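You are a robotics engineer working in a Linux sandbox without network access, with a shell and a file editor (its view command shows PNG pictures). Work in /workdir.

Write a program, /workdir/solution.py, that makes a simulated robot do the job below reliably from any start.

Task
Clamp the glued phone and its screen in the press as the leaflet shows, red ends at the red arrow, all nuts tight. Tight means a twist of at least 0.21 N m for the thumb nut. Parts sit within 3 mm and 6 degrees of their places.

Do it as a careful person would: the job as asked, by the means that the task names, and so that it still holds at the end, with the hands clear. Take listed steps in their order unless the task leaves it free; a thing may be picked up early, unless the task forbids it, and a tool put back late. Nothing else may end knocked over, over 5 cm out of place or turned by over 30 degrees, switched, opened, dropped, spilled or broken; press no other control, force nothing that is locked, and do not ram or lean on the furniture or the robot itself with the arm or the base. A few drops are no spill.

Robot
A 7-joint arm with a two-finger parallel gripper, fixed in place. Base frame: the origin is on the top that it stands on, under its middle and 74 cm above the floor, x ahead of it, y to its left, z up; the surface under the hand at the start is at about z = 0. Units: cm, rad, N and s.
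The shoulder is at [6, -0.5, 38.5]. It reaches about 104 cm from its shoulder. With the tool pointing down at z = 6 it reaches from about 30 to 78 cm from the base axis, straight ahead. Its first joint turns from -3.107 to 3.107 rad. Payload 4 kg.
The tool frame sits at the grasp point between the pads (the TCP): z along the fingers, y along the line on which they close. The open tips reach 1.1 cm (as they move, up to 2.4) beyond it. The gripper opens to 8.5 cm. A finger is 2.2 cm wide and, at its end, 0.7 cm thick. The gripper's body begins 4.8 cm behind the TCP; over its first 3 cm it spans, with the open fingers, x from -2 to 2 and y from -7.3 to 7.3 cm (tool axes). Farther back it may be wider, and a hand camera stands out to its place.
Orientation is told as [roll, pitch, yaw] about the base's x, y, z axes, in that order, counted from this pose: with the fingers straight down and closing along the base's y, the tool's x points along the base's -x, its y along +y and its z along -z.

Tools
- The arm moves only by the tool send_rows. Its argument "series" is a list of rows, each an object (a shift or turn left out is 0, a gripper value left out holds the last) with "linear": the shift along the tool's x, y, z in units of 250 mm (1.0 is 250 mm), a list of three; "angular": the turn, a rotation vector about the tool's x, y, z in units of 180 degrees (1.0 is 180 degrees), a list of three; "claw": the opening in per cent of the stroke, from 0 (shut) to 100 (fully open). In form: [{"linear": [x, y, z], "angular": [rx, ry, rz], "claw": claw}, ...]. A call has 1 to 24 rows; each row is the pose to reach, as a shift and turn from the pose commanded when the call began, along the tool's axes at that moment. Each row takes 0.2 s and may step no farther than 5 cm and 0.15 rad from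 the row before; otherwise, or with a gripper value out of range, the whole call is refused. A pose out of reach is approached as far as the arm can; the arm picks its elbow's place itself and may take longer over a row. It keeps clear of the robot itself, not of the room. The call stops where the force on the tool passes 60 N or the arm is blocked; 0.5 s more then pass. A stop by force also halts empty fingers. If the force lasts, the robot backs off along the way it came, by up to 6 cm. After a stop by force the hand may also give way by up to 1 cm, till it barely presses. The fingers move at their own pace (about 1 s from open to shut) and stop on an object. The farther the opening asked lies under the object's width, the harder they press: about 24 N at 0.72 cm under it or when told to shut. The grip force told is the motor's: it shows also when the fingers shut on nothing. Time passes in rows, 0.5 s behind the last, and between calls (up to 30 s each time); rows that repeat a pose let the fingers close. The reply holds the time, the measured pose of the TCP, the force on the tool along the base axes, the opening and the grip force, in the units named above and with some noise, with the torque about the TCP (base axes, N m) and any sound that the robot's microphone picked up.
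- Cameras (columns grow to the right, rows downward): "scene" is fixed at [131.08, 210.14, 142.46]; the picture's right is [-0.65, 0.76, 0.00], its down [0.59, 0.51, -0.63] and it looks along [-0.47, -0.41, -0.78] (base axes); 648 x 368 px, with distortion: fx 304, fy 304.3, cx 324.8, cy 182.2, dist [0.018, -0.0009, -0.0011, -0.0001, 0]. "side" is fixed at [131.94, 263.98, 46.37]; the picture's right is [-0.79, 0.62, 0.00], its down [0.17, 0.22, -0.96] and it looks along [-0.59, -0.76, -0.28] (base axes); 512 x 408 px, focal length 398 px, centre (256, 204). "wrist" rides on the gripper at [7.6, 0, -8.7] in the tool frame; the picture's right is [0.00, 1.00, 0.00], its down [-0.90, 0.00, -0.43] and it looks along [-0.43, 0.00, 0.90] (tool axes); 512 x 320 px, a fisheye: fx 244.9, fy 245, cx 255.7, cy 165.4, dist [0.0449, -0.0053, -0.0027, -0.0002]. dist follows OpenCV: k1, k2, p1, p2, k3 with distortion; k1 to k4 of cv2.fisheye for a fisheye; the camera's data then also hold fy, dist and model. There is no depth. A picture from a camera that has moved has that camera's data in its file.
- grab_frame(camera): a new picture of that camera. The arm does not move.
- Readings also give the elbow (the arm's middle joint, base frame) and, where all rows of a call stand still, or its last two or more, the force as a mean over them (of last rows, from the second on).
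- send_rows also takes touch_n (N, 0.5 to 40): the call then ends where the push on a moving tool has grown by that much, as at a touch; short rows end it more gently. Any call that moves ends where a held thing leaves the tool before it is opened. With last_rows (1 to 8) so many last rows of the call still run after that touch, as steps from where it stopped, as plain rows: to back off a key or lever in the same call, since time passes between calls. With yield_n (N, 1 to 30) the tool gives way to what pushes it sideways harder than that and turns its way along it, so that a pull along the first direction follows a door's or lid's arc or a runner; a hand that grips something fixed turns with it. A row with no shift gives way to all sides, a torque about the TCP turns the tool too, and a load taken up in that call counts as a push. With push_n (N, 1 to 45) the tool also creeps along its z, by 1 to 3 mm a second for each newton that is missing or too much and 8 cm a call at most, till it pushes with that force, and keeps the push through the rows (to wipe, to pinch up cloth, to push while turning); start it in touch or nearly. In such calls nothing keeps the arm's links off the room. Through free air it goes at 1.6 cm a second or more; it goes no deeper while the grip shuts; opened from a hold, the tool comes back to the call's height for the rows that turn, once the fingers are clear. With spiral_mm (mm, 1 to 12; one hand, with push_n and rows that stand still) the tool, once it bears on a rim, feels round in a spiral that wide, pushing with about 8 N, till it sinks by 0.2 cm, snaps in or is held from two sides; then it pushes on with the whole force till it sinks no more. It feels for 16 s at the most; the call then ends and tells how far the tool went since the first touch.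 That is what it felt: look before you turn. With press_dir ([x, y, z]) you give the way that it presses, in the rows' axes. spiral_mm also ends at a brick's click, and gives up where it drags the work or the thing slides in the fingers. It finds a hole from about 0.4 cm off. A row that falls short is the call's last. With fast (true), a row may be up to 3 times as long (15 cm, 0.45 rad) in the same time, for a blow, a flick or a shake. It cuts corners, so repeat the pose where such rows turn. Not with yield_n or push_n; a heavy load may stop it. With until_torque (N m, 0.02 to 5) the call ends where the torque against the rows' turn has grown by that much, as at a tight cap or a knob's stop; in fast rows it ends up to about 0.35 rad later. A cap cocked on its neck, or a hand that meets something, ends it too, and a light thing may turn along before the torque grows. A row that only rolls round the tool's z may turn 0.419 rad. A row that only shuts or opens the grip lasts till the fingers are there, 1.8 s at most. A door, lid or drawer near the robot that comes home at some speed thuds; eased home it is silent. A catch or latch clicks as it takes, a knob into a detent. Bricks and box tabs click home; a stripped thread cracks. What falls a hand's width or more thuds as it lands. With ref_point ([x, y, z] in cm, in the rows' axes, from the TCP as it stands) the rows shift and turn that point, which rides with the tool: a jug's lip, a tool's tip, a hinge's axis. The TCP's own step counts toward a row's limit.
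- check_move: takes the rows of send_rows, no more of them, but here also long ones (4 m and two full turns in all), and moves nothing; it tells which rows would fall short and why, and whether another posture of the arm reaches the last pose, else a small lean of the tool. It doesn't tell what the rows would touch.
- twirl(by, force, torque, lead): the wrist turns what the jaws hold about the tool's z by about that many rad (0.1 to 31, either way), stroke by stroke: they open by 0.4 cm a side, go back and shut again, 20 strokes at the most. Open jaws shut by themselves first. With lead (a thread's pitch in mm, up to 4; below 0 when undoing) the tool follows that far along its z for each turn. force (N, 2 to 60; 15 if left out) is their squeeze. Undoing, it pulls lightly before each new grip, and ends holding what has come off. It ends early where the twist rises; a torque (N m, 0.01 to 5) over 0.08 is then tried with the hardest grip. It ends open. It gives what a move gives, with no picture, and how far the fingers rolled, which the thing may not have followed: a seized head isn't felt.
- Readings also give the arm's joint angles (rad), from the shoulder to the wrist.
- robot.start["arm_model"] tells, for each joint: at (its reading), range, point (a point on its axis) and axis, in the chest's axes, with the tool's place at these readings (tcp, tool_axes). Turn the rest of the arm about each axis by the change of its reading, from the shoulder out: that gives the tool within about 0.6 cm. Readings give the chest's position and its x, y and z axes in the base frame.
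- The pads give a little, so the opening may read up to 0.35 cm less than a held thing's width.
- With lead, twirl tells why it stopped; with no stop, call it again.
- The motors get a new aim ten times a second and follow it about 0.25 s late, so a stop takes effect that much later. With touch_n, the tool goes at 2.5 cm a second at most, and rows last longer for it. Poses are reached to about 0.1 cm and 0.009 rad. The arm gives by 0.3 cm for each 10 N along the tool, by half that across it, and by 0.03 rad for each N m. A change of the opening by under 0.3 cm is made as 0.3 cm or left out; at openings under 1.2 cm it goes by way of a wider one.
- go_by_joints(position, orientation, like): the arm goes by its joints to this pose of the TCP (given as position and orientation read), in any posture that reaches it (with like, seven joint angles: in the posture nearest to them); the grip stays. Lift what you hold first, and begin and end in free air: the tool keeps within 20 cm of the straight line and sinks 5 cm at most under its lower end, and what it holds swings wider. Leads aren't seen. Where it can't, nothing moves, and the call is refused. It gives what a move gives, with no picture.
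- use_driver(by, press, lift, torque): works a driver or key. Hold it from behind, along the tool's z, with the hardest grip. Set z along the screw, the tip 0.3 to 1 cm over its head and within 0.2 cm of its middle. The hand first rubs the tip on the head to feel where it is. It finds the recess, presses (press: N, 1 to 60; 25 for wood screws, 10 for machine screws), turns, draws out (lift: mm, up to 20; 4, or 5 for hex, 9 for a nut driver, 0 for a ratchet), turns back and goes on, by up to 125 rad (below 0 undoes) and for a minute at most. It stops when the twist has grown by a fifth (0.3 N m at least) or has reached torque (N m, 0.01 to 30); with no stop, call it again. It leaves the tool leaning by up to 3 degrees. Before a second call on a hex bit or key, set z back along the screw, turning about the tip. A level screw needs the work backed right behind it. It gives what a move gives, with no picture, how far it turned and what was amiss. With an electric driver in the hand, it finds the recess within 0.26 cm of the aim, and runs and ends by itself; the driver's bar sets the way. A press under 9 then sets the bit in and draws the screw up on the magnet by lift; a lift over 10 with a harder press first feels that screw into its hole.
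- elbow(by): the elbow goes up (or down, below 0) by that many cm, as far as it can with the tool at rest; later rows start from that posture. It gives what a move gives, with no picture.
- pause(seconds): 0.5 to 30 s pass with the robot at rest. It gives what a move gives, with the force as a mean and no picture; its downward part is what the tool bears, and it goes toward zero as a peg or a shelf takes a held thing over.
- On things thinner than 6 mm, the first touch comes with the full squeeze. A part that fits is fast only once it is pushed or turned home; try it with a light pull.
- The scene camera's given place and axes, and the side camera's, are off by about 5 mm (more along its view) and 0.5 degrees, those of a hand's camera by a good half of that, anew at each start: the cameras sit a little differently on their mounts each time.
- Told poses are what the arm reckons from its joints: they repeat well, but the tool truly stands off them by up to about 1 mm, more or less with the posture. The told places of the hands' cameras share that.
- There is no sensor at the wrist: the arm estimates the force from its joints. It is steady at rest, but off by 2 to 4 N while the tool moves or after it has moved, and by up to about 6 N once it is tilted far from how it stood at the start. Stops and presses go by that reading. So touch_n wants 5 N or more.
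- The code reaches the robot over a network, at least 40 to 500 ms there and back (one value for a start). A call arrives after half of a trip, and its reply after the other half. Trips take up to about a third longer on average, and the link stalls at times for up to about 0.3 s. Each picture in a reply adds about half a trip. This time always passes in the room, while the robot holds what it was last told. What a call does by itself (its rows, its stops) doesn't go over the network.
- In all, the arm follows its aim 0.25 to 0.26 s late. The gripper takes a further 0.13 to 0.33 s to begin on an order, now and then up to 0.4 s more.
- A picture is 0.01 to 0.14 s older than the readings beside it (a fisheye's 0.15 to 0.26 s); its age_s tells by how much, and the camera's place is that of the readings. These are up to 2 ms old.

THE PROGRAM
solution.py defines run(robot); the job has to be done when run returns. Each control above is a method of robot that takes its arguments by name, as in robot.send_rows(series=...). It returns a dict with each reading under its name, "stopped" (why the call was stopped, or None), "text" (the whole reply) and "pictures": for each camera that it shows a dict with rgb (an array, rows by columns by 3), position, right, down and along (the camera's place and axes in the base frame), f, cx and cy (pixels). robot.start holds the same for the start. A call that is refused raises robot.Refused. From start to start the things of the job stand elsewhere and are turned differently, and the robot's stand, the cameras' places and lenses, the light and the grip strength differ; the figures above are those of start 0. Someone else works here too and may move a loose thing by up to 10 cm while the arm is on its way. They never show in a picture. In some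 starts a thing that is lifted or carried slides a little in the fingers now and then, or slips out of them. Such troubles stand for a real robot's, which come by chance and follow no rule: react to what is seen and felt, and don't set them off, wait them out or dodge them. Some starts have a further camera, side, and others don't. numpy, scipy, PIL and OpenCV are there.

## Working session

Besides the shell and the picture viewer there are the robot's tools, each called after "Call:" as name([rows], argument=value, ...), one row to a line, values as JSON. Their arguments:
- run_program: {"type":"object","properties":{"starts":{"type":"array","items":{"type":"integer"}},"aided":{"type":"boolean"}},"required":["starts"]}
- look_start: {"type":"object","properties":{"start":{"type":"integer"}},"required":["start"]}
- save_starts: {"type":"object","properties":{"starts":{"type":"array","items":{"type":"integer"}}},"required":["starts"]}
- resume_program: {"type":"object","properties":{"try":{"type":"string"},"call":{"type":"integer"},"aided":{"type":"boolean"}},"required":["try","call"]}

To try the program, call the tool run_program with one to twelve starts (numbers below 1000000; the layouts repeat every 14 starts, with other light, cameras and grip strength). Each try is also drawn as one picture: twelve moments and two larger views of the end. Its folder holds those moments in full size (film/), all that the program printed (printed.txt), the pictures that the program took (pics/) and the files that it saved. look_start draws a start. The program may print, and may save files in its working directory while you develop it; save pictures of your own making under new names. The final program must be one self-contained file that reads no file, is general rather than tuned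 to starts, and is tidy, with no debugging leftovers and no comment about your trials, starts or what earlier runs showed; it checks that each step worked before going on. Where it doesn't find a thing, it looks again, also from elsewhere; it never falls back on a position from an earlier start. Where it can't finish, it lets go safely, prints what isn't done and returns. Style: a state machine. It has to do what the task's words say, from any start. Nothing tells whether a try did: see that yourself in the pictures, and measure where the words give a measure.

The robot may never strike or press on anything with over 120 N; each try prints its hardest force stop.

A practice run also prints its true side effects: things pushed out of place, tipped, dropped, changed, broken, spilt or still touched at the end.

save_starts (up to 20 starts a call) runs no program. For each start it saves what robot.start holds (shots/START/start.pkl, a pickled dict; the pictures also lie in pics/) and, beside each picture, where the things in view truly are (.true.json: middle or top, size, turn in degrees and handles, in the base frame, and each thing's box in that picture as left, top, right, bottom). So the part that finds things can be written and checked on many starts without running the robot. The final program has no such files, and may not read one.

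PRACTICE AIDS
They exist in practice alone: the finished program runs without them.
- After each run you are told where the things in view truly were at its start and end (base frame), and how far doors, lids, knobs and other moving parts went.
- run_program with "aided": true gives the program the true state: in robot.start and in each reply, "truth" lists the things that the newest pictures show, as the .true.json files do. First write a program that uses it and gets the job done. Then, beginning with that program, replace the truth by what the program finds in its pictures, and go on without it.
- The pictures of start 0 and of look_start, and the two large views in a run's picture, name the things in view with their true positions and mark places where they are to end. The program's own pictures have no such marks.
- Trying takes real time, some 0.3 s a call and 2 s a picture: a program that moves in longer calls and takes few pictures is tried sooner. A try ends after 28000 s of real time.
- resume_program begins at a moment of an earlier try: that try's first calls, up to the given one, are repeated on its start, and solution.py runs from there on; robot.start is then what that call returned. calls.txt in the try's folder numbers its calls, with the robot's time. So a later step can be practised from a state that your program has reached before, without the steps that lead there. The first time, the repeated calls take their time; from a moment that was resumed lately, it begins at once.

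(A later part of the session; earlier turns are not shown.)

```bash
cd /workdir && cat dev/src/00_head.py dev/src/10_geometry.py dev/src/20_robot.py dev/src/30_arm.py
```

```text
"""Clamps a glued phone and its screen in the repair press, in the leaflet's order.

The wrist camera surveys the table and measures every part before it is taken and before it
is set down. Lengths are in cm, angles in rad, and poses are 4 x 4 matrices in the base frame.
"""
import contextlib
import copy
import heapq
import itertools
import math
from dataclasses import dataclass
from functools import cached_property

import cv2
import numpy as np
from scipy.optimize import linprog
from scipy.spatial.transform import Rotation

X, Y, Z = np.eye(3)
SIGNS = np.array(list(itertools.product((-1, 1), repeat=3)))


class Trouble(Exception):
    """A step did not work out; the state machine decides how to go on."""


class Dropped(Trouble):
    """The held part has left the fingers."""


# ---------------------------------------------------------------------------- geometry

def shift(vector):
    vector = np.asarray(vector, float)
    pose = np.broadcast_to(np.eye(4), vector.shape[:-1] + (4, 4)).copy()
    pose[..., :3, 3] = vector
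    return pose


def turn(vector):
    vector = np.asarray(vector, float)
    pose = shift(np.zeros_like(vector))
    pose[..., :3, :3] = Rotation.from_rotvec(vector.reshape(-1, 3)).as_matrix().reshape(vector.shape + (3,))
    return pose


def about(axis, angle):
    return turn(np.multiply.outer(angle, axis))


def level(x, y, z, yaw):
    return shift([x, y, z]) @ about(Z, yaw)


def yaw_of(pose):
    return np.arctan2(pose[..., 1, 0], pose[..., 0, 0])


def tilt_of(pose):
    """The angle between the pose's z axis and the vertical, either way up."""
    return np.arccos(np.clip(np.abs(pose[..., 2, 2]), 0, 1))


def rotation_of(pose):
    return Rotation.from_matrix(pose[..., :3, :3].reshape(-1, 3, 3)).as_rotvec().reshape(pose.shape[:-2] + (3,))


def invert(pose):
    return np.linalg.inv(pose)


def apply(pose, points):
    return np.asarray(points, float) @ np.swapaxes(pose[..., :3, :3], -1, -2) + pose[..., None, :3, 3]


def norm(vectors):
    return np.linalg.norm(vectors, axis=-1)


def unit(vectors):
    return vectors / np.maximum(norm(vectors), 1e-9)[..., None]


def apart(a, b):
    """The level distance between two poses."""
    return norm(a[..., :2, 3] - b[..., :2, 3])


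def between(a, b, fractions):
    """Poses on the straight way from a to b."""
    moved = shift(np.multiply.outer(fractions, b[:3, 3] - a[:3, 3]))
    return moved @ a @ about(rotation_of(invert(a) @ b), fractions)


def grid(*axes):
    return np.stack(np.meshgrid(*axes, indexing='ij'), -1).reshape(-1, len(axes)).astype(float)


DOWNWARD = about(X, math.pi)


@dataclass
class Solid:
    """A box whose upright edges are rounded off outward by a radius; without a box, a cylinder."""
    pose: np.ndarray
    half: tuple
    radius: float = 0.0

    @classmethod
    def span(cls, x, y, z, radius=0.0):
        ends = np.array([x, y, z], float)
        return cls(shift(ends.mean(1)), tuple(np.ptp(ends, axis=1) / 2), radius)

    @classmethod
    def rod(cls, x, y, z, radius):
        return cls.span((x, x), (y, y), z, radius)

    def moved(self, pose):
        return Solid(pose @ self.pose, self.half, self.radius)

    @property
    def extent(self):
        return np.array(self.half) + (self.radius, self.radius, 0)

    @property
    def top(self):
        return self.pose[2, 3] + np.abs(self.pose[2, :3]) @ self.extent

    def corners(self):
        return apply(self.pose, SIGNS * self.extent)

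    def skin(self):
        """Points round the upper and the lower rim."""
        rim = about(Z, np.arange(32) * math.pi / 16 + 0.01)[:, :3, 0]
        rim = np.sign(rim) * self.half + rim * self.radius
        rim = np.r_[rim, (rim + np.roll(rim, 1, 0)) / 2]
        return apply(self.pose, np.r_[rim - self.half[2] * Z, rim + self.half[2] * Z])

    def beads(self, spacing):
        """Points along the upright edges and the rims, as rows of x, y, z and radius."""
        half = np.array(self.half) if self.radius < 1.2 else self.extent * (0.8, 0.8, 1)
        radius = self.radius if self.radius < 1.2 else 0.0
        half[2] = max(half[2] - radius * 0.7, 0)
        points = grid(*(np.linspace(-h, h, math.ceil(2 * h / spacing) + 1) for h in half))
        points = points[(np.abs(points) > half - 1e-6).sum(1) >= 2]
        return np.c_[apply(self.pose, points), np.full(len(points), radius)]

    def distance(self, points):
        """From points to the surface, below 0 inside."""
        out = np.abs((points - self.pose[:3, 3]) @ self.pose[:3, :3]) - self.half
        x, y, z = out[..., 0], out[..., 1], out[..., 2]
        side = np.hypot(np.maximum(x, 0), np.maximum(y, 0)) + np.minimum(np.maximum(x, y), 0) - self.radius
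        return np.hypot(np.maximum(side, 0), np.maximum(z, 0)) + np.minimum(np.maximum(side, z), 0)

    def hides(self, eye, points):
        """Whether the solid lies between the eye and each point; its own surface it does not hide."""
        origin = (eye - self.pose[:3, 3]) @ self.pose[:3, :3]
        way = (points - eye) @ self.pose[:3, :3] + 1e-9
        extent = self.extent - 0.06
        near, far = (-extent - origin) / way, (extent - origin) / way
        enter, leave = np.minimum(near, far).max(-1), np.maximum(near, far).min(-1)
        if not any(self.half[:2]):
            square = (way[..., :2] ** 2).sum(-1)
            middle = -(way[..., :2] @ origin[:2]) / square
            depth = np.sqrt(np.maximum(middle ** 2 - (origin[:2] @ origin[:2] - extent[0] ** 2) / square, 0))
            enter, leave = np.maximum(enter, middle - depth), np.minimum(leave, middle + depth)
        return (enter < leave) & (enter < 1) & (leave > 0)


# ---------------------------------------------------------------------------- the robot's body

STROKE = 8.52
STAND = [
    Solid.span((-9.1, 11.9), (-13, 21.5), (7, 10)),
    Solid.rod(0, 0, (0, 7), 12),
    Solid.rod(6, 0, (10, 43), 4.7),
    Solid.rod(-6, 17, (10, 11.5), 4.5),
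    Solid.rod(-6, 17, (10, 88), 2.6),
    Solid.rod(-3.5, 19, (77, 89), 7),
]


def tip_reach(opening):
    """How far the finger tips stand out beyond the TCP."""
    return float(np.interp(opening, (0, 1.72, 3.44, 5.12, 6.85, 8.53), (2.39, 2.4, 2.31, 2.06, 1.68, 1.08)))


def finger_solids(opening):
    inner, tip = opening / 2, tip_reach(opening)
    links = [(1.1, inner, inner + 0.7, tip - 3.75, tip),
             (0.8, inner, inner + 1.3, tip - 4.0, tip - 0.55),
             (1.55, inner, inner + 2.0, tip - 5.0, tip - 3.7),
             (2.0, inner * 0.8, min(7.7, inner + 3.6), tip - 6.0, tip - 4.3),
             (2.0, inner * 0.5, min(7.7, inner + 5.0), -5.6, tip - 5.6)]
    return [Solid.span((-x, x), (side * y0, side * y1), (z0, z1)) for x, y0, y1, z0, z1 in links for side in (-1, 1)]


PALM = [
    Solid.span((-2.2, 2.2), (-7.5, 7.5), (-10.5, -5.0)),
    Solid.rod(0, 0, (-18, -8.5), 4.5),
    Solid.span((-6.0, -3), (-2.2, 2.2), (-12.7, -8.3)),
    Solid.span((3.7, 10.4), (-2.3, 2.3), (-13.2, -8.2)),
    Solid.span((3.5, 8.6), (-5, 5), (-17.8, -13.9)),
]


class Kinematics:
    """The seven joints as screws, with a shoulder-elbow-wrist formula to start the solving from."""

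    def __init__(self, start):
        model = start['arm_model']
        chest = shift(start['chest position'])
        chest[:3, :3] = Rotation.from_matrix(np.array(start['chest axes']).T).as_matrix()
        tool = shift(model['tcp'])
        tool[:3, :3] = Rotation.from_matrix(np.array(model['tool_axes']).T).as_matrix()
        self.low, self.high = np.array(model['range']).T
        self.axes, self.points = unit(np.array(model['axis'])) @ chest[:3, :3].T, apply(chest, model['point'])
        self.tool = chest @ tool
        self.tool, self.axes, self.points = self.forward(-np.array(model['at']))
        self.shoulder = np.r_[self.points[0, :2], self.points[1, 2]]
        self.lengths = np.diff([*self.points[1::2, 2], self.tool[2, 3]])

    def forward(self, joints):
        """The tool's pose, and each joint's axis and a point on it."""
        pose, axes, points = shift(np.zeros(joints.shape[:-1] + (3,))), [], []
        for axis, point, angle in zip(self.axes, self.points, np.moveaxis(joints, -1, 0)):
            axes.append(pose[..., :3, :3] @ axis)
            points.append(pose[..., :3, :3] @ point + pose[..., :3, 3])
            screw = np.zeros((4, 4))
            screw[:3, :3] = np.cross(np.eye(3), axis)
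            screw[:3, 3] = np.cross(point, axis)
            angle = np.asarray(angle)[..., None, None]
            pose = pose @ (np.eye(4) + np.sin(angle) * screw + (1 - np.cos(angle)) * (screw @ screw))
        return pose @ self.tool, np.stack(axes, -2), np.stack(points, -2)

    def posture(self, tools, swivel, flip):
        """Rough joint angles, with the elbow swung out by swivel and the wrist flipped or not."""
        upper, lower, hand = self.lengths
        wrist = tools[:, :3, 3] - hand * tools[:, :3, 2] - self.shoulder
        elbow = np.arccos(np.clip((norm(wrist) ** 2 - upper ** 2 - lower ** 2) / (2 * upper * lower), -1, 0.99))
        lean = np.arccos(unit(wrist)[:, 2]) - np.arctan2(lower * np.sin(elbow), upper + lower * np.cos(elbow))
        arm = turn(unit(wrist) * np.reshape(swivel, (-1, 1))) @ about(Z, np.arctan2(wrist[:, 1], wrist[:, 0])) @ about(Y, lean)
        rest = np.swapaxes((arm @ about(Y, elbow))[:, :3, :3], 1, 2) @ tools[:, :3, :3] @ self.tool[:3, :3].T

        def split(m, sign):
            return (np.arctan2(sign * m[:, 1, 2], sign * m[:, 0, 2]), sign * np.arccos(np.clip(m[:, 2, 2], -1, 1)),
                    np.arctan2(sign * m[:, 2, 1], -sign * m[:, 2, 0]))

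        a, b, c = split(arm, 1)
        d, e, f = split(rest, np.where(flip, -1, 1))
        return np.stack([a, b, -c, elbow, -d, e, -f], -1)

    def solve(self, tools, joints, steps=4, spare=0.05):
        """Joint angles for the tool poses, starting from those given, and which of them reach."""
        for step in range(steps + 1):
            joints = np.clip(joints, self.low + spare, self.high - spare)
            poses, axes, points = self.forward(joints)
            error = np.concatenate([tools[..., :3, 3] - poses[..., :3, 3], 30 * rotation_of(tools @ invert(poses))], -1)
            if step < steps:
                columns = np.concatenate([np.cross(axes, poses[..., None, :3, 3] - points), 30 * axes], -1)
                gram = np.swapaxes(columns, -1, -2) @ columns + np.eye(6)
                change = (columns @ np.linalg.solve(gram, error[..., None]))[..., 0]
                joints = joints + change / np.maximum(1, np.abs(change).max(-1, keepdims=True) / 0.4)
        return joints, norm(error) < 0.15

    def beads(self, joints):
        """Spheres that cover the upper arm, the forearm and the wrist."""
        tools, _, points = self.forward(joints)
        knots = np.stack([points[..., 1, :], points[..., 3, :], points[..., 5, :], tools[..., :3, 3] - 18 * tools[..., :3, 2]], -2)
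        places = np.r_[np.linspace(0.45, 1, 6), np.linspace(1, 2, 8)[1:], np.linspace(2, 3, 4)[1:]]
        radii = np.interp(places, (0.45, 1, 1.4, 2, 3), (5.5, 7.5, 5.2, 6.2, 4.8))
        return np.maximum(1 - np.abs(places[:, None] - np.arange(4)), 0) @ knots, radii


class Space:
    """Tells how near the hand, with what it holds, and the arm come to the things around."""

    def __init__(self, kinematics, solids, opening, load=()):
        self.kinematics, self.solids = kinematics, solids
        self.hand = finger_solids(opening) + PALM + list(load)
        self.hand_beads = np.vstack([solid.beads(2.5) for solid in self.hand])
        self.thin = np.vstack([solid.beads(0.8 if solid.radius else 2.5) for solid in solids if max(solid.half) < 25])

    def hand_gap(self, tools, far=4.0):
        """The least distance, up to far, for each tool pose."""
        gaps = np.full(len(tools), far)
        centres = tools[:, :3, 3] - 5 * tools[:, :3, 2]
        beads = apply(tools, self.hand_beads[:, :3])
        for solid in self.solids:
            near = solid.distance(centres) < 17 + far
            if near.any() and solid.extent[:2].max() > 1.2:
                gaps[near] = np.minimum(gaps[near], (solid.distance(beads[near]) - self.hand_beads[:, 3]).min(1))
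        index, bead = np.nonzero(norm(centres[:, None] - self.thin[:, :3]) < 17 + far)
        local = np.einsum('nji,nj->ni', tools[index, :3, :3], self.thin[bead, :3] - tools[index, :3, 3])
        for solid in self.hand:
            np.minimum.at(gaps, index, solid.distance(local) - self.thin[bead, 3])
        return gaps

    def arm_gap(self, joints):
        beads, radii = self.kinematics.beads(joints)
        return np.min([(solid.distance(beads) - radii).min(-1) for solid in self.solids if max(solid.half) > 1.2], axis=0)

    def gap(self, joints):
        return np.minimum(self.hand_gap(self.kinematics.forward(joints)[0]), self.arm_gap(joints))


# ---------------------------------------------------------------------------- motion

UPRIGHT_TOOL = np.diag([-1.0, 1.0, -1.0, 1.0])
SWIVELS = (0, 0.4, -0.4, 0.8, -0.8, 1.2, -1.2)


class Arm:
    """Moves the robot and keeps its latest readings."""

    def __init__(self, robot):
        self.robot = robot
        self.kinematics = Kinematics(robot.start)
        self.random = np.random.default_rng(0)
        self.note(robot.start)

    def note(self, reply, may_stop=False):
        """Takes over a reply's readings; returns why the call was stopped, where a stop is in order."""
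        self.pose = shift(reply['position']) @ turn(Rotation.from_euler('xyz', reply['orientation']).as_rotvec()) @ UPRIGHT_TOOL
        self.joints = np.array(reply['joint angles'])
        self.opening = reply['opening']
        stopped = reply.get('stopped')
        if stopped and 'left the tool' in stopped:
            raise Dropped(stopped)
        if stopped and not may_stop:
            raise Trouble(stopped)
        return stopped

    def radius(self, point):
        """The level distance from the shoulder."""
        return norm((point - self.kinematics.shoulder)[:2])

    def rest(self, seconds=0.5):
        self.note(self.robot.pause(seconds=seconds))

    def send(self, poses, opening=None, **options):
        claw = {} if opening is None else {'claw': float(np.clip(100 * opening / STROKE, 0, 100))}
        rows = [{'linear': (step[:3, 3] / 25).tolist(), 'angular': (rotation_of(step) / math.pi).tolist(), **claw}
                for step in invert(self.pose) @ np.asarray(poses)]
        return self.note(self.robot.send_rows(series=rows, **options), may_stop=bool(options))

    def glide(self, target, stride=1.5, **options):
        """Moves the tool straight to the target; returns whether a touch, if one was asked for, ended the move."""
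        step = invert(self.pose) @ target
        count = math.ceil(max(norm(step[:3, 3]) / stride, norm(rotation_of(step)) / 0.08, 1))
        poses = between(self.pose, target, np.arange(1, count + 1) / count)
        for first in range(0, count, 24):
            if self.send(poses[first:first + 24], **options):
                return True
        if 'push_n' not in options and norm(self.pose[:3, 3] - target[:3, 3]) > 0.6:
            raise Trouble('the arm fell short')
        return False

    def grip(self, opening):
        self.send([self.pose] * 2, opening)

    def pressing(self, force):
        """The options that make a call push straight down."""
        return {'push_n': force, 'press_dir': (-self.pose[2, :3]).tolist()}

    def feel_for_hole(self):
        self.send([self.pose] * 3, spiral_mm=4, **self.pressing(10))

    def twirl(self, angle, torque, lead):
        """Turns what is between the fingers; returns whether the torque was reached, and how far they rolled."""
        reply = self.robot.twirl(by=angle, force=20, torque=torque, lead=lead)
        stopped = self.note(reply, may_stop=True)
        return bool(stopped) and 'torque asked for' in stopped, reply['fingers rolled']

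    def postures(self, tools, space):
        """The handiest posture for each tool pose and its cost, which is infinite where there is none."""
        options = grid(SWIVELS, (0, 1))
        every = np.repeat(tools, len(options), 0)
        swivel, flip = np.tile(options, (len(tools), 1)).T
        joints = self.kinematics.posture(every, swivel, flip > 0)
        cost = np.full(len(every), np.inf)
        likely = np.flatnonzero((np.abs(joints) < self.kinematics.high + 0.05).all(1))
        if len(likely):
            joints[likely], reached = self.kinematics.solve(every[likely], joints[likely])
            room = (self.kinematics.high - np.abs(joints[likely])).clip(max=1)
            gap = space.arm_gap(joints[likely])
            strain = (np.maximum(0, (0.6, 0.3, 0.6, 0.08, 0.9, 0.3, 0.9) - room) ** 2).sum(1)
            cost[likely] = np.where(reached & (gap > 0.5), 0.5 * np.abs(swivel[likely]) + 3 * strain + 0.2 * np.maximum(0, 5 - gap), np.inf)
        cost, joints = cost.reshape(len(tools), -1), joints.reshape(len(tools), -1, 7)
        return joints[np.arange(len(tools)), cost.argmin(1)], cost.min(1)

    def route(self, goal, space, barred):
        """Postures that lead from here to the goal clear of everything, by a lazy search over raised waypoints."""
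        kinematics, count = self.kinematics, 60
        ends = np.array([self.joints, goal])
        end_places, end_gaps = kinematics.forward(ends)[0][:, :3, 3], space.gap(ends)
        share = np.r_[0, 0, 0, 1, 1, 1, self.random.uniform(0, 1, count).round(1)][:, None]
        seeds = ends[0] + share * (ends[1] - ends[0])
        lifts = np.r_[[Z * height for height in (4, 10, 20) * 2], self.random.uniform((-15, -15, 3), (15, 15, 30), (count, 3))]
        tools = shift(lifts) @ kinematics.forward(seeds)[0]
        seeds[6:] += self.random.normal(0, 0.4, (count, 7)) * (0, 0, 1, 0, 1, 0, 0)
        vias = kinematics.solve(tools, seeds, steps=6, spare=0.1)[0]
        nodes = np.r_[ends, vias[space.gap(vias) > np.minimum(end_gaps.min(), 2.0)]]
        places = kinematics.forward(nodes)[0][:, :3, 3]
        lengths = norm((nodes[:, None] - nodes) * (20, 20, 12, 15, 8, 8, 3)) + norm(places[:, None] - places) + 6

        def is_free(a, b):
            if any(np.abs(nodes[[a, b]] - pair).max() < 0.08 for pair in barred):
                return False
            path = np.linspace(nodes[a], nodes[b], int(lengths[a, b] / 2.2) + 2)
            away = norm(kinematics.forward(path)[0][:, None, :3, 3] - end_places)
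            return (space.gap(path) >= np.minimum(1.8, (end_gaps - 0.15 + 0.1 * away).min(1))).all()

        queue, done = [(lengths[0, 1], 0.0, [0])], set()
        while queue:
            _, cost, path = heapq.heappop(queue)
            if path[-1] in done or (len(path) > 1 and not is_free(*path[-2:])):
                continue
            if path[-1] == 1:
                return nodes[path]
            done.add(path[-1])
            for node in set(range(len(nodes))) - done:
                total = cost + lengths[path[-1], node]
                heapq.heappush(queue, (total + lengths[node, 1], total, path + [node]))
        return None

    def travel(self, goal, space):
        """Goes by the joints to a posture, on a way that is free."""
        barred = []
        for _ in range(6):
            route = self.route(goal, space, barred)
            if route is None:
                continue
            try:
                for leg in zip(route, route[1:]):
                    pieces = math.ceil(max(np.abs(leg[1] - leg[0])[:6].max() / 0.7, 1))
                    for joints in np.linspace(*leg, pieces + 1)[1:]:
                        tool = self.kinematics.forward(joints)[0]
                        angles = Rotation.from_matrix((tool @ UPRIGHT_TOOL)[:3, :3]).as_euler('xyz')
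                        self.note(self.robot.go_by_joints(
                            position=tool[:3, 3].tolist(), orientation=angles.tolist(), like=joints.tolist()))
                return
            except self.robot.Refused:
                barred.append(np.array(leg))
        raise Trouble('there is no free way for the arm')
```

```bash
cd /workdir && cat dev/src/40_camera.py dev/src/45_fit.py dev/src/50_room.py
```

```text
# ---------------------------------------------------------------------------- the wrist camera

TABLE_COLOUR = np.array([1.22, 1.0, 0.75])


def ramp(values, zero, one):
    return np.clip((values - zero) / (one - zero), 0, 1)


def told_place(picture):
    axes = np.stack([picture['right'], picture['down'], picture['along']], 1)
    return shift(picture['position']) @ turn(Rotation.from_matrix(axes).as_rotvec())


class Camera:
    """The fisheye lens, its place on the hand and its colour balance."""

    def __init__(self, picture, tool):
        self.focal = np.array([picture['f'], picture['fy']])
        self.centre = np.array([picture['cx'], picture['cy']])
        self.bend = np.r_[picture['dist'][::-1], 1]
        self.size = np.array(picture['rgb'].shape[1::-1])
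        self.mount = invert(tool) @ told_place(picture)
        self.correction = np.eye(4)
        self.gain = TABLE_COLOUR / (185, 148, 105)
        self.masks = {}

    def pixels(self, points):
        """Where points in the camera's own frame show."""
        off = np.maximum(norm(points[..., :2]), 1e-9)
        angle = np.minimum(np.arctan2(off, points[..., 2]), 1.6)
        return points[..., :2] * (angle * np.polyval(self.bend, angle ** 2) / off)[..., None] * self.focal + self.centre

    @cached_property
    def rays(self):
        """Where the pixels of a picture of half the size look, in the camera's own frame."""
        flat = (grid(*(np.arange(0.5, size, 2) for size in self.size[::-1]))[:, ::-1] - self.centre) / self.focal
        angles = np.linspace(0, 1.5, 100)
        angle = np.interp(norm(flat), angles * np.polyval(self.bend, angles ** 2), angles)
        return np.c_[unit(flat) * np.sin(angle)[:, None], np.cos(angle)]

    def mask(self, opening):
        """1 where the picture shows the room, 0 on the fingers and outside the lens's circle."""
        key = round(opening, 1), self.correction.tobytes()
        if key not in self.masks:
            circle = cv2.circle(np.zeros(self.size[::-1], np.uint8), self.centre.astype(int).tolist(), int(1.1 * self.focal[0]), 1, -1)
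            hand = finger_solids(opening) + [PALM[0].moved(shift([-0.4, 0, -0.1]))]
            self.masks[key] = self.uncovered(hand) * cv2.erode(circle, np.ones((9, 9)), borderValue=0)
        return self.masks[key]

    def uncovered(self, solids):
        """1 where the picture is clear of these solids, which ride with the tool."""
        eye = self.mount @ self.correction
        hidden = np.any([solid.hides(eye[:3, 3], apply(eye, 50 * self.rays)) for solid in solids], axis=0)
        mask = cv2.resize(np.float32(~hidden).reshape(self.size[1] // 2, -1), self.size.tolist(), interpolation=cv2.INTER_NEAREST)
        return cv2.erode(mask, np.ones((7, 7)))

    def balance(self, views):
        """Scales the colours so that the table's wood gets its known colour."""
        colours = np.vstack([view.rgb[view.mask > 0][::7] for view in views]).astype(float)
        red, green, blue = colours.T
        warmth = (red - blue) / (red + blue + 1)
        wood = colours[(warmth > 0.19) & (warmth < 0.42) & (np.abs(2 * green - red - blue) < 0.4 * (red - blue)) & (red > 60)]
        if len(wood) > 500:
            unclipped = wood[wood[:, 0] < 250]
            tint = np.median(unclipped / unclipped[:, 1:2], 0)
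            self.gain = TABLE_COLOUR / (tint * np.median(wood[:, 1]))


def sample(image, pixels):
    """The image's values at pixel positions of any shape, 0 outside."""
    flat = pixels.reshape(-1, 2).astype(np.float32)
    padded = np.resize(flat, (-(-len(flat) // 1024), 1024, 2))
    values = cv2.remap(image, padded, None, cv2.INTER_LINEAR)
    return values.reshape((-1,) + image.shape[2:])[:len(flat)].reshape(pixels.shape[:-1] + image.shape[2:])


class View:
    """One picture, with the place that it was taken from."""

    def __init__(self, camera, picture, tool, opening):
        self.camera, self.tool, self.opening = camera, tool, opening
        self.rgb, self.told = picture['rgb'], told_place(picture)
        self.mask = camera.mask(opening)

    @property
    def eye(self):
        return self.told @ self.camera.correction

    def without(self, load):
        """The same picture with what the hand holds left out."""
        view = copy.copy(self)
        view.mask = self.mask * self.camera.uncovered(load)
        return view

    def pixels(self, points):
        eye = self.eye
        return self.camera.pixels((points - eye[:3, 3]) @ eye[:3, :3])

    def shows(self, points, blockers=()):
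        seen = sample(self.mask, self.pixels(points)) > 0.99
        for solid in blockers:
            seen &= ~solid.hides(self.eye[:3, 3], points)
        return seen

    @cached_property
    def colours(self):
        return cv2.GaussianBlur(self.rgb.astype(np.float32), (0, 0), 0.6) * self.camera.gain.astype(np.float32)

    @cached_property
    def shades(self):
        """How well each pixel fits each named colour, from 0 to 1."""
        red, green, blue = np.moveaxis(self.colours + 0.03, -1, 0)
        u, v = np.log(red / green), np.log(green / blue)
        neutral = ramp(np.abs(u), 0.14, 0.08) * ramp(np.abs(v), 0.2, 0.13)
        return {
            'wood': ramp(np.abs(u - 0.2), 0.22, 0.12) * ramp(v, 0.12, 0.19) * ramp(v, 0.55, 0.4),
            'blue': ramp(v, -0.32, -0.44),
            'navy': ramp(v, -0.03, -0.1),
            'red': ramp(u, 0.38, 0.6) * ramp(v, 0.5, 0.35),
            'green': ramp(u, -0.3, -0.55) * ramp(v, 0.1, 0.25),
            'brass': ramp(v - u, 0.17, 0.35) * ramp(u, -0.2, -0.1),
            'pale': neutral * ramp(green, 0.5, 0.7),
            'dark': ramp(green, 0.62, 0.42),
        }


# ---------------------------------------------------------------------------- measuring by outlines

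BLUER, REDDER, PALER, DARKER = (-1, 0, 1), (1, -1, 0), (0, 0, 1), (0, -0.6, 0)
PEG_BLUE, BUSH_RED, PAD_GREEN = (-1, 0, 0.42), (0.46, -1, 0), (-1, 0.38, 0)  # each is blind to its part's own shading
GLARE = 0.4  # by so many pixels an outline may show too wide or too narrow all round


@dataclass
class Outline:
    """Points whose convex hull shows as an edge. The tint tells inside from outside; without it, any change does."""
    points: np.ndarray
    tint: tuple = None

    @classmethod
    def around(cls, tint, *solids):
        return cls(np.vstack([solid.skin() for solid in solids]), tint)

    def moved(self, pose):
        return Outline(apply(pose, self.points), self.tint)

    def trace(self, eye):
        """Points along the edge as it shows from the eye, some three pixels apart."""
        rays = self.points - eye
        ahead = unit(rays.mean(0))
        across = unit(np.cross(ahead, np.eye(3)[np.abs(ahead).argmin()]))
        flat = rays @ np.c_[across, np.cross(ahead, across)] / np.maximum(rays @ ahead, 0.1)[:, None]
        hull = cv2.convexHull(flat.astype(np.float32), returnPoints=False).ravel()
        loop = rays[np.r_[hull, hull[0]]]
        along = np.r_[0, np.cumsum(norm(np.diff(unit(loop), axis=0)))]
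        places = np.linspace(0, along[-1], int(np.clip(along[-1] / 0.012, 10, 120)), endpoint=False)
        return [eye + np.stack([np.interp(places + nudge, along, axis) for axis in loop.T], 1) for nudge in (1e-4, 1e-3)]


def find_edges(view, pose, outlines, blockers, reach):
    """Rows of: a point on an outline, its normal, the pixel where the edge is, how clear it is, which outline."""
    eye, rows = view.eye[:3, 3], []
    for index, outline in enumerate(outlines):
        placed = outline.moved(pose)
        points, ahead = placed.trace(eye)
        pixels = view.pixels(points)
        normals = unit(view.pixels(ahead) - pixels)[:, ::-1] * (1, -1)
        normals *= np.sign((normals * (pixels - pixels.mean(0))).sum())
        span = max(reach * view.camera.focal[0] / norm(points - eye).mean(), 1.5)
        offsets = np.arange(-round(2 * span) - 3, round(2 * span) + 4) / 2
        lines = pixels[:, None] + offsets[:, None] * normals[:, None]
        colours = sample(view.colours, lines)
        steps = colours[:, :-4] - colours[:, 4:]
        steps = norm(steps) / 1.5 if outline.tint is None else steps @ outline.tint
        steps *= sample(view.mask, lines[:, 2:-2]) > 0.99
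        peaks = (steps[:, 1:-1] >= steps[:, :-2]) & (steps[:, 1:-1] > steps[:, 2:])
        best = (peaks * steps[:, 1:-1].clip(0, 0.35) / (1 + (offsets[3:-3] / span) ** 2)).argmax(1)
        before, peak, after = (steps[np.arange(len(best)), best + k] for k in range(3))
        offset = offsets[best + 3] + np.clip(0.25 * (after - before) / np.maximum(2 * peak - before - after, 1e-6), -0.3, 0.3)
        clear = ramp(peak, 0.04, 0.14) * peaks[np.arange(len(best)), best]
        found = np.c_[apply(invert(pose), points), normals, pixels + offset[:, None] * normals, clear, np.full(len(clear), index)]
        rows.append(found[view.shows(points, blockers)])
    return np.vstack(rows)


def twist(values):
    return shift(values[:3]) @ turn(values[3:])


def fit(outlines, pose, views, slack, blockers=(), reach=0.6, frame=None, camera_slack=(0,) * 6):
    """Lays the outlines on the pictures' edges; returns the pose and the share of the edges that bear it out.

    The slack tells how far the pose may be off, along and about the axes of the frame. With camera_slack,
    the camera's place on the hand is measured as well.
    """
    frame = shift(pose[:3, 3]) if frame is None else frame
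    camera, scales = views[0].camera, np.r_[slack, camera_slack]
    local, correction, values = invert(frame) @ pose, camera.correction, np.zeros(12)

    def settle(values):
        camera.correction = correction @ twist(values[6:] * scales[6:])
        return frame @ twist(values[:6] * scales[:6]) @ local

    def misses(values):
        placed = settle(values)
        return np.concatenate([((view.pixels(apply(placed, rows[:, :3])) - rows[:, 5:7]) * rows[:, 3:5]).sum(1)
                               for view, rows in zip(views, edges)])

    for span in (reach, reach, reach / 2, reach / 4, 0.1, 0.05):
        edges = [find_edges(view, settle(values), outlines, blockers, span) for view in views]
        (clear, owner), miss = np.vstack(edges)[:, 7:].T, misses(values)
        if clear.sum() < 6:
            settle(0 * values)
            return pose, 0.0
        slopes = np.stack([(misses(values + 1e-3 * step) - miss) * 1e3 if scale else 0 * miss
                           for step, scale in zip(np.eye(12), scales)], 1)
        slopes = np.c_[slopes, GLARE * (owner[:, None] == np.arange(len(outlines)))]
        unknowns = np.r_[values, np.zeros(len(outlines))]
        for _ in range(5):
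            spread = max(0.5, 1.5 * np.median(np.abs(miss[clear > 0])))
            weights = clear / (1 + (miss / spread) ** 2) ** 2 / (1 + spread ** 2)
            change = -np.linalg.solve(slopes.T * weights @ slopes + np.eye(len(unknowns)), slopes.T @ (weights * miss) + unknowns)
            unknowns, miss = unknowns + change, miss + slopes @ change
        values = unknowns[:12]
    return settle(values), float((clear * (np.abs(miss) < 1)).sum() / max(len(clear), 12))


# ---------------------------------------------------------------------------- the room

FLOOR = Solid.span((-300, 300), (-300, 300), (-50, 0))
CEILING = Solid.span((-300, 300), (-300, 300), (94, 150))
TALLEST = 28


def warmth(colours):
    return (colours[..., 0] - colours[..., 2]) / (colours[..., 0] + colours[..., 2] + 0.02)


def find_table(views):
    """The table's top, from the wood's colour and its straight edges."""
    axis = np.arange(-130, 150)
    points = grid(axis, axis, [0])
    total, colours = np.zeros(len(points)), np.zeros((len(points), 3))
    for view in views:
        distance = norm(points - view.eye[:3, 3])
        weight = view.shows(points, STAND) * (distance < 135) / distance ** 2
        total += weight
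        colours += weight[:, None] * sample(view.colours, view.pixels(points))
    colours = cv2.GaussianBlur((colours / (total[:, None] + 1e-12)).reshape(len(axis), -1, 3), (0, 0), 0.7)
    warm, seen = warmth(colours), cv2.erode((total > 0).astype(np.uint8).reshape(len(axis), -1), np.ones((7, 7)))
    wood = cv2.morphologyEx(((warm > 0.195) & (warm < 0.36) & (colours[..., 1] > 0.4)).astype(np.uint8), cv2.MORPH_OPEN, np.ones((4, 4)))
    count, labels, stats, _ = cv2.connectedComponentsWithStats(cv2.dilate(wood, np.ones((13, 13))))
    if count < 2:
        raise Trouble('the table is not to be seen')
    top = labels == 1 + stats[1:, cv2.CC_STAT_AREA].argmax()
    slopes = np.stack(np.gradient(np.clip(warm, 0.08, 0.22)), -1)[top & (seen > 0)]
    places = points[(top & (seen > 0)).ravel(), :2]

    def straightness(yaw):
        normals = about(Z, yaw)[:2, :2].T
        return sum((np.bincount((places @ n + 300).astype(int), slopes @ n) ** 2).sum() for n in normals)

    yaw = max(np.radians(np.arange(0.25, 90, 0.5)), key=straightness)
    low, high = np.percentile(apply(about(Z, -yaw), points[(top & (wood > 0)).ravel()]), (0.2, 99.8), axis=0)
    return Solid(about(Z, yaw) @ shift((low + high) / 2), tuple((high - low) / 2))


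def find_walls(table, views):
    """A wall is taken to stand at each edge of the table beyond which the brownish floor does not show."""
    walls = []
    for side in range(4):
        frame, edge, length = table.pose @ about(Z, side * math.pi / 2), table.half[side % 2], table.half[1 - side % 2]
        beyond = apply(frame, grid(edge + np.arange(4, 14, 2), np.arange(-length, length, 2), [0]))
        seen = np.concatenate([warmth(sample(view.colours, view.pixels(beyond)))[view.shows(beyond, STAND)] for view in views])
        if len(seen) < 100 or (seen > 0.07).mean() < 0.3:
            walls.append(Solid.span((edge - 2, 300), (-300, 300), (-50, 150)).moved(frame))
    return walls
```

```bash
cd /workdir && cat dev/src/55_things.py
```

```text
# ---------------------------------------------------------------------------- the things

def patch(x, y):
    return grid(*(np.arange(low, high + 0.01, 0.4) for low, high in (x, y)))


def ring(radius):
    return radius * about(Z, np.arange(12) * math.pi / 6)[:, :2, 0]


def border(x, y):
    return np.r_[patch((-x, x), (y, y)), patch((-x, x), (-y, -y)), patch((x, x), (-y, y)), patch((-x, -x), (-y, y))]


def slab(length, width, z, rounding=0.0):
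    x, y = length / 2 - rounding, width / 2 - rounding
    return Solid.span((-x, x), (-y, y), z, rounding)


def disc(diameter, z, x=0.0, y=0.0):
    return Solid.rod(x, y, z, diameter / 2)


@dataclass(eq=False)
class Kind:
    """A kind of thing, in a frame at the middle of its underside. Red ends point along -x."""
    name: str
    body: list
    outlines: list
    pattern: list  # colours, or with '-' their absence, that show from above at these places
    pattern_height: float
    looks_alike: int = 1  # in so many positions of a full turn; 0 for round things
    count: int = 1
    width: float = 0.0  # between the fingers
    tip_height: float = 0.0  # of the finger tips over the underside

    @property
    def is_round(self):
        return self.looks_alike == 0

    @property
    def middle(self):
        return self.body[0].pose[:3, 3]

    @property
    def opaque(self):
        return self.body[1:] if self is PLATE else self.body


HOLES = [(-6.99, 0), (6.99, 0), (-4, -3.73), (4, 3.73), (-4, 3.73), (4, -3.73)]
POSTS = [(-9, -4.5), (9, 4.5), (-9, 4.5), (9, -4.5)]
BASE_TOP, POST_TOP = 1.4, 8.2

BASE = Kind(
    'base', [slab(21, 12.4, (0, BASE_TOP))] + [disc(0.8, (BASE_TOP, POST_TOP), *post) for post in POSTS],
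    [Outline.around(PALER, slab(21, 12.4, (BASE_TOP,) * 2)),
     Outline(np.array([(-9.9, 0, BASE_TOP), (-8.1, 1.45, BASE_TOP), (-8.1, -1.45, BASE_TOP)]), REDDER)]
    + [Outline.around(DARKER, disc(0.85, (BASE_TOP,) * 2, *hole)) for hole in HOLES],
    [('pale', border(9.6, 5.2)), ('red', patch((-9.4, -8.2), (-0.8, 0.8))), ('-pale', border(11.8, 7.4))], BASE_TOP)
PEG = Kind(
    'peg', [disc(1.4, (1, 3.3)), disc(0.8, (0, 3.8))],
    [Outline.around(PEG_BLUE, disc(1.4, (1, 3.2)), disc(0.8, (3.8, 3.8)))],
    [('blue', ring(0.3)), ('-blue', ring(2.6))], 2.2,
    looks_alike=0, count=6, width=1.4, tip_height=1.6)
PAD = Kind(
    'pad', [slab(12.3, 5.8, (0, 1))],
    [Outline.around(PAD_GREEN, slab(12.3, 5.8, (0, 1), 0.8))],
    [('green', border(5.2, 2)), ('-green', border(7.2, 4))], 1.5,
    looks_alike=2, count=2, width=5.8, tip_height=0.2)
PHONE = Kind(
    'phone', [slab(12.38, 5.86, (0, 0.7))],
    [Outline.around(DARKER, slab(11.62, 5.04, (0.7, 0.7), 0.55)),
     Outline.around(REDDER, Solid.span((-5.81, -4), (-2.45, 2.45), (0.6, 0.6))),
     Outline.around((0.3, 0.3, 0), Solid.span((-3.16, 4.73), (-2.42, 1.01), (0.6, 0.6)))],
    [('red', patch((-5.2, -4.8), (-1.6, 1.6))), ('pale', patch((-2, 3.6), (-1.6, 0))), ('dark', patch((-3.6, 5.2), (1.8, 1.8)))], 1.5,
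    width=5.86, tip_height=0.12)
SCREEN = Kind(
    'screen', [slab(12.38, 5.86, (0, 0.25))],
    [Outline.around(DARKER, slab(12.38, 5.86, (0, 0.25), 0.8)),
     Outline.around(REDDER, Solid.span((-5.88, -4.52), (-1.67, 1.67), (0.25, 0.25)))],
    [('red', patch((-5.4, -5), (-1.2, 1.2))), ('navy', patch((-3.2, 0), (-2, 2))), ('navy', patch((0.4, 5.2), (-2, 2)))], 1.3,
    width=5.86, tip_height=-0.06)
PLATE = Kind(
    'plate', [slab(20.6, 11.6, (0, 0.8)), disc(3.2, (0.8, 3.8))],
    [Outline.around(BLUER, slab(20.6, 11.6, (0, 0.8))), Outline.around(DARKER, disc(3.2, (2, 3.8)))],
    [('pale', border(9.2, 4.8)), ('dark', ring(0.5)), ('-pale', border(11.6, 7))], 1.5,
    looks_alike=2, width=3.2, tip_height=1.7)
BUSH = Kind(
    'bush', [disc(2, (0, 1.4))],
    [Outline.around(BUSH_RED, disc(2, (0, 1.4)))],
    [('red', ring(0.6)), ('-red', ring(2))], 1.0,
    looks_alike=0, count=4, width=2.0, tip_height=0.3)
NUT = Kind(
    'nut', [disc(3, (0, 1.5))],
    [Outline.around(None, disc(2.98, (1.5, 1.5))), Outline.around(DARKER, disc(0.85, (1.5, 1.5)))],
    [('brass', ring(1)), ('-brass', ring(2.6))], 1.3,
    looks_alike=0, count=4, width=3.0, tip_height=0.3)
CARTON = Kind(
    'carton', [slab(20, 13, (0, 9))],
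    [Outline.around(PALER, slab(20, 13, (9, 9)))],
    [('pale', patch((-8.8, -3.2), (-5.2, 5.2))), ('pale', patch((3.2, 8.8), (-5.2, 5.2))), ('brass', patch((-0.4, 0.4), (-5.6, 5.6)))], 9,
    looks_alike=2)
RACK = Kind(
    'rack', [slab(11.8, 7.3, (0, 1.5))],
    [Outline.around(PALER, slab(11.8, 7.3, (1.5, 1.5)))],
    [('pale', border(5.2, 2.8)), ('wood', border(7.2, 4.8))], 1.5,
    looks_alike=2)
RISERS = [Solid.span(sorted((2 * x, 13.4 * x)), sorted((2 * y, 7 * y)), (0.6, 1.2)) for x in (-1, 1) for y in (-1, 1)]
TRAY = Kind(
    'tray', [slab(29.4, 16.4, (0, 0.6))] + RISERS,
    [Outline.around(BLUER, slab(29.4, 16.4, (0, 0.6)))],
    [('-wood', border(13.6, 7.2)), ('navy', border(11, 4.4)), ('wood', border(16, 9.6))], 0.6,
    looks_alike=2)
BOARD = shift([0, -9.6, 0.45]) @ about(X, math.pi / 3)
LEAFLET = Kind(
    'leaflet', [Solid.span((-21, 21), (0, 30), (-0.5, 0)).moved(BOARD), Solid.span((-21, 21), (-9.6, 9.6), (0, 1))],
    [Outline.around(BLUER, Solid.span((-21, 21), (0, 29.7), (0, 0)).moved(BOARD))],
    [('pale', patch((x - 6, x + 6), (-8.8, -2))) for x in (-13, 0, 13)] + [('wood', patch((-20, 20), (-13, -10.6)))]
    + [('wood', patch((x - 1.2, x + 1.2), (-12, -8.4))) for x in (-23.2, 23.2)], 1.0)


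FLATS = (PAD, PHONE, SCREEN)
FIXTURES = (LEAFLET, CARTON, BASE, TRAY, RACK)
PARTS = (PLATE, PAD, PHONE, SCREEN, NUT, BUSH, PEG)
SPINS = np.arange(24) * math.pi / 12


@dataclass(eq=False)
class Thing:
    kind: Kind
    pose: np.ndarray

    @property
    def solids(self):
        return [solid.moved(self.pose) for solid in self.kind.body]

    @property
    def middle(self):
        return apply(self.pose, [self.kind.middle])[0]

    @property
    def is_lying(self):
        return self.kind.is_round and tilt_of(self.pose) > 0.8

    @property
    def underside(self):
        return self.middle[2] - (self.kind.width / 2 if self.is_lying else self.kind.middle[2])

    @property
    def slack(self):
        """How far a rough pose may be off, in the base's axes."""
        if self.is_lying:
            return 1, 1, 0.3, 0.05, 0.05, 0.3
        if self.kind in FLATS + (PLATE,):
            return 1, 1, 0.8, 0.15, 0.15, 0.1
        return 1, 1, 0.05 if self.underside < 0.3 else 0.3, 0, 0, 0.1

    def has_colour(self, colour, point):
        """Whether the thing shows that colour at about that point, seen from above."""
        local = apply(invert(self.pose), [point])[0] if not self.is_lying else point - self.middle
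        return any(name == colour and norm(marks - local[:2]).min() < 0.9 for name, marks in self.kind.pattern)

    def measured(self, views, blockers, reach):
        """The thing as the pictures show it, and how well they bear that out."""
        pose, support = fit(self.kind.outlines, self.pose, views, self.slack, blockers, reach, shift(self.middle))
        return Thing(self.kind, pose), support

    def resting(self, beneath):
        """The pose in which a flat thing would come to rest here, on what is beneath it."""
        stance = level(*self.pose[:2, 3], 0, yaw_of(self.pose))
        spots = grid(*(np.linspace(0.1 - half, half - 0.1, 41) for half in self.kind.body[0].half[:2]), [1])
        slope_x, slope_y, height = linprog(Z, -spots, -ground(apply(stance, spots), beneath), bounds=(None, None)).x
        return stance @ shift(height * Z) @ turn([slope_y, -slope_x, 0])

    def towed(self, spot, pull):
        """The poses that a flat thing passes through when that spot on it is drawn along; the rest trails behind."""
        poses, step, spread = [self.pose], pull / 8, norm(self.kind.body[0].extent) ** 2 / 3
        for _ in range(8):
            point = apply(poses[-1], [spot])[0]
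            lever = (point - poses[-1][:3, 3]) * (1, 1, 0)
            swing = about(Z, np.cross(lever, step)[2] / (lever @ lever + spread))
            poses.append(shift(point + step) @ swing @ shift(-point) @ poses[-1])
        return np.array(poses)

    def lies_at(self, pose):
        """Whether the thing lies as it would in that pose."""
        off = self.middle - Thing(self.kind, pose).middle
        turns = rotation_of(invert(alike(self.kind, pose)) @ self.pose) * (1, 1, not self.kind.is_round)
        return norm(off[:2]) < 0.27 and abs(off[2]) < 0.35 and norm(turns).min() < 0.07

    def toppled(self):
        """The ways in which a round thing may lie on its side here."""
        x, y, floor = self.pose[:3, 3]
        yaws = np.arange(0, math.pi if self.kind is BUSH else 2 * math.pi, math.pi / 6)
        return [Thing(self.kind, level(x, y, floor + self.kind.width / 2, yaw) @ about(Y, math.pi / 2) @ shift(-self.kind.middle))
                for yaw in yaws]


def alike(kind, poses):
    """All the poses in which the kind lies as it does in those given."""
    variants = about(Z, SPINS if kind.is_round else np.arange(kind.looks_alike) * math.pi)
    if kind in (BUSH, NUT):
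        variants = np.r_[variants, variants @ shift(2 * kind.middle) @ about(X, math.pi)]
    return (np.reshape(poses, (-1, 1, 4, 4)) @ variants).reshape(-1, 4, 4)


def solids_of(things):
    return [solid for thing in things for solid in thing.solids]


def ground(points, things):
    """The height of the broad things that lie at the points, 0 on the bare table."""
    heights = np.zeros(len(points))
    for solid in solids_of(things):
        if solid.extent[:2].min() > 2 and tilt_of(solid.pose) < 0.3:
            column = Solid(level(*solid.pose[:3, 3], yaw_of(solid.pose)), (*solid.half[:2], 100), solid.radius)
            heights = np.maximum(heights, (column.distance(points) < 0) * (solid.pose[2, 3] + solid.half[2]))
    return heights


def spot(kind, views, area, blockers, beneath=()):
    """Things at the rough poses where the kind's pattern shows in the area, with its score, the likeliest first."""
    cell = 0.4
    axes = [np.arange(-half, half, cell) for half in area.half[:2]]
    places = apply(area.pose, grid(*axes, [0])) * (1, 1, 0)
    places[:, 2] = ground(places, beneath)
    points = places + kind.pattern_height * Z
    maps, total = {name.strip('-'): 0 for name, _ in kind.pattern}, 1e-9
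    for view in views:
        rays = view.eye[:3, 3] - points
        weight, pixels = view.shows(points, blockers) * rays[:, 2].clip(0) / norm(rays) ** 3, view.pixels(points)
        maps = {name: values + weight * sample(view.shades[name], pixels) for name, values in maps.items()}
        total += weight
    maps = {name: (values / total).reshape(len(axes[0]), -1).astype(np.float32) for name, values in maps.items()}
    yaws = np.arange(0, 2 * math.pi / kind.looks_alike, 0.09) if kind.looks_alike else [0.0]
    best, best_yaw = np.zeros((2, len(axes[0]), len(axes[1])), np.float32)
    for yaw in yaws:
        score = 1
        for name, marks in kind.pattern:
            cells = np.round(marks @ about(Z, yaw)[:2, :2].T / cell).astype(int)
            radius = np.abs(cells).max()
            kernel = np.zeros((2 * radius + 1,) * 2, np.float32)
            np.add.at(kernel, tuple((cells + radius).T), 1 / len(cells))
            share = cv2.filter2D(maps[name.strip('-')], -1, kernel)
            score = score * (1 - share if name[0] == '-' else share)
        best_yaw[score > best], best = yaw, np.maximum(best, score)
    peaks = np.flatnonzero((best > 0.08) & (best >= cv2.dilate(best, np.ones((5, 5)))))
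    return [(Thing(kind, level(*places[peak], yaw_of(area.pose) + best_yaw.flat[peak])), best.flat[peak])
            for peak in sorted(peaks, key=lambda peak: -best.flat[peak])]


def locate(kind, views, area, blockers, others, fallen=False):
    """The things of a kind that the pictures show in the area, apart from the others, the surest first.

    Fallen things may lie on their side and on top of the others.
    """
    def is_other(rough):
        if not fallen:
            return kind.is_round and ground(rough.middle[None], others)[0] > 0
        return kind.is_round and any(other.has_colour(kind.pattern[0][0], rough.middle) for other in others)

    candidates = []
    roughs = [(rough, score) for rough, score in spot(kind, views, area, blockers, others * fallen) if not is_other(rough)]
    for rough, score in roughs[:2 * kind.count + 3]:
        near = sorted(views, key=lambda view: norm(view.eye[:3, 3] - rough.middle) + 200 * ~view.shows(rough.middle, blockers))[:4]
        thing, support = rough.measured(near, blockers, 0.8 if kind.is_round else 1.5)
        if kind.is_round and support < 0.9 and fallen:
            lying, other = max((lying.measured(near, blockers, 0.8) for lying in rough.toppled()), key=lambda pair: pair[1])
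            if other > support + 0.1:
                thing, support = lying, other
        if support > (0.5 if kind in PARTS else 0.3):
            candidates.append((score * support, thing))
    found = [other for other in others if other.kind is kind]
    known = len(found)
    for _, thing in sorted(candidates, key=lambda pair: -pair[0]):
        if all(norm(thing.middle - other.middle) > max(0.9 * kind.width, 1) for other in found):
            found.append(thing)
    return found[known:]
```

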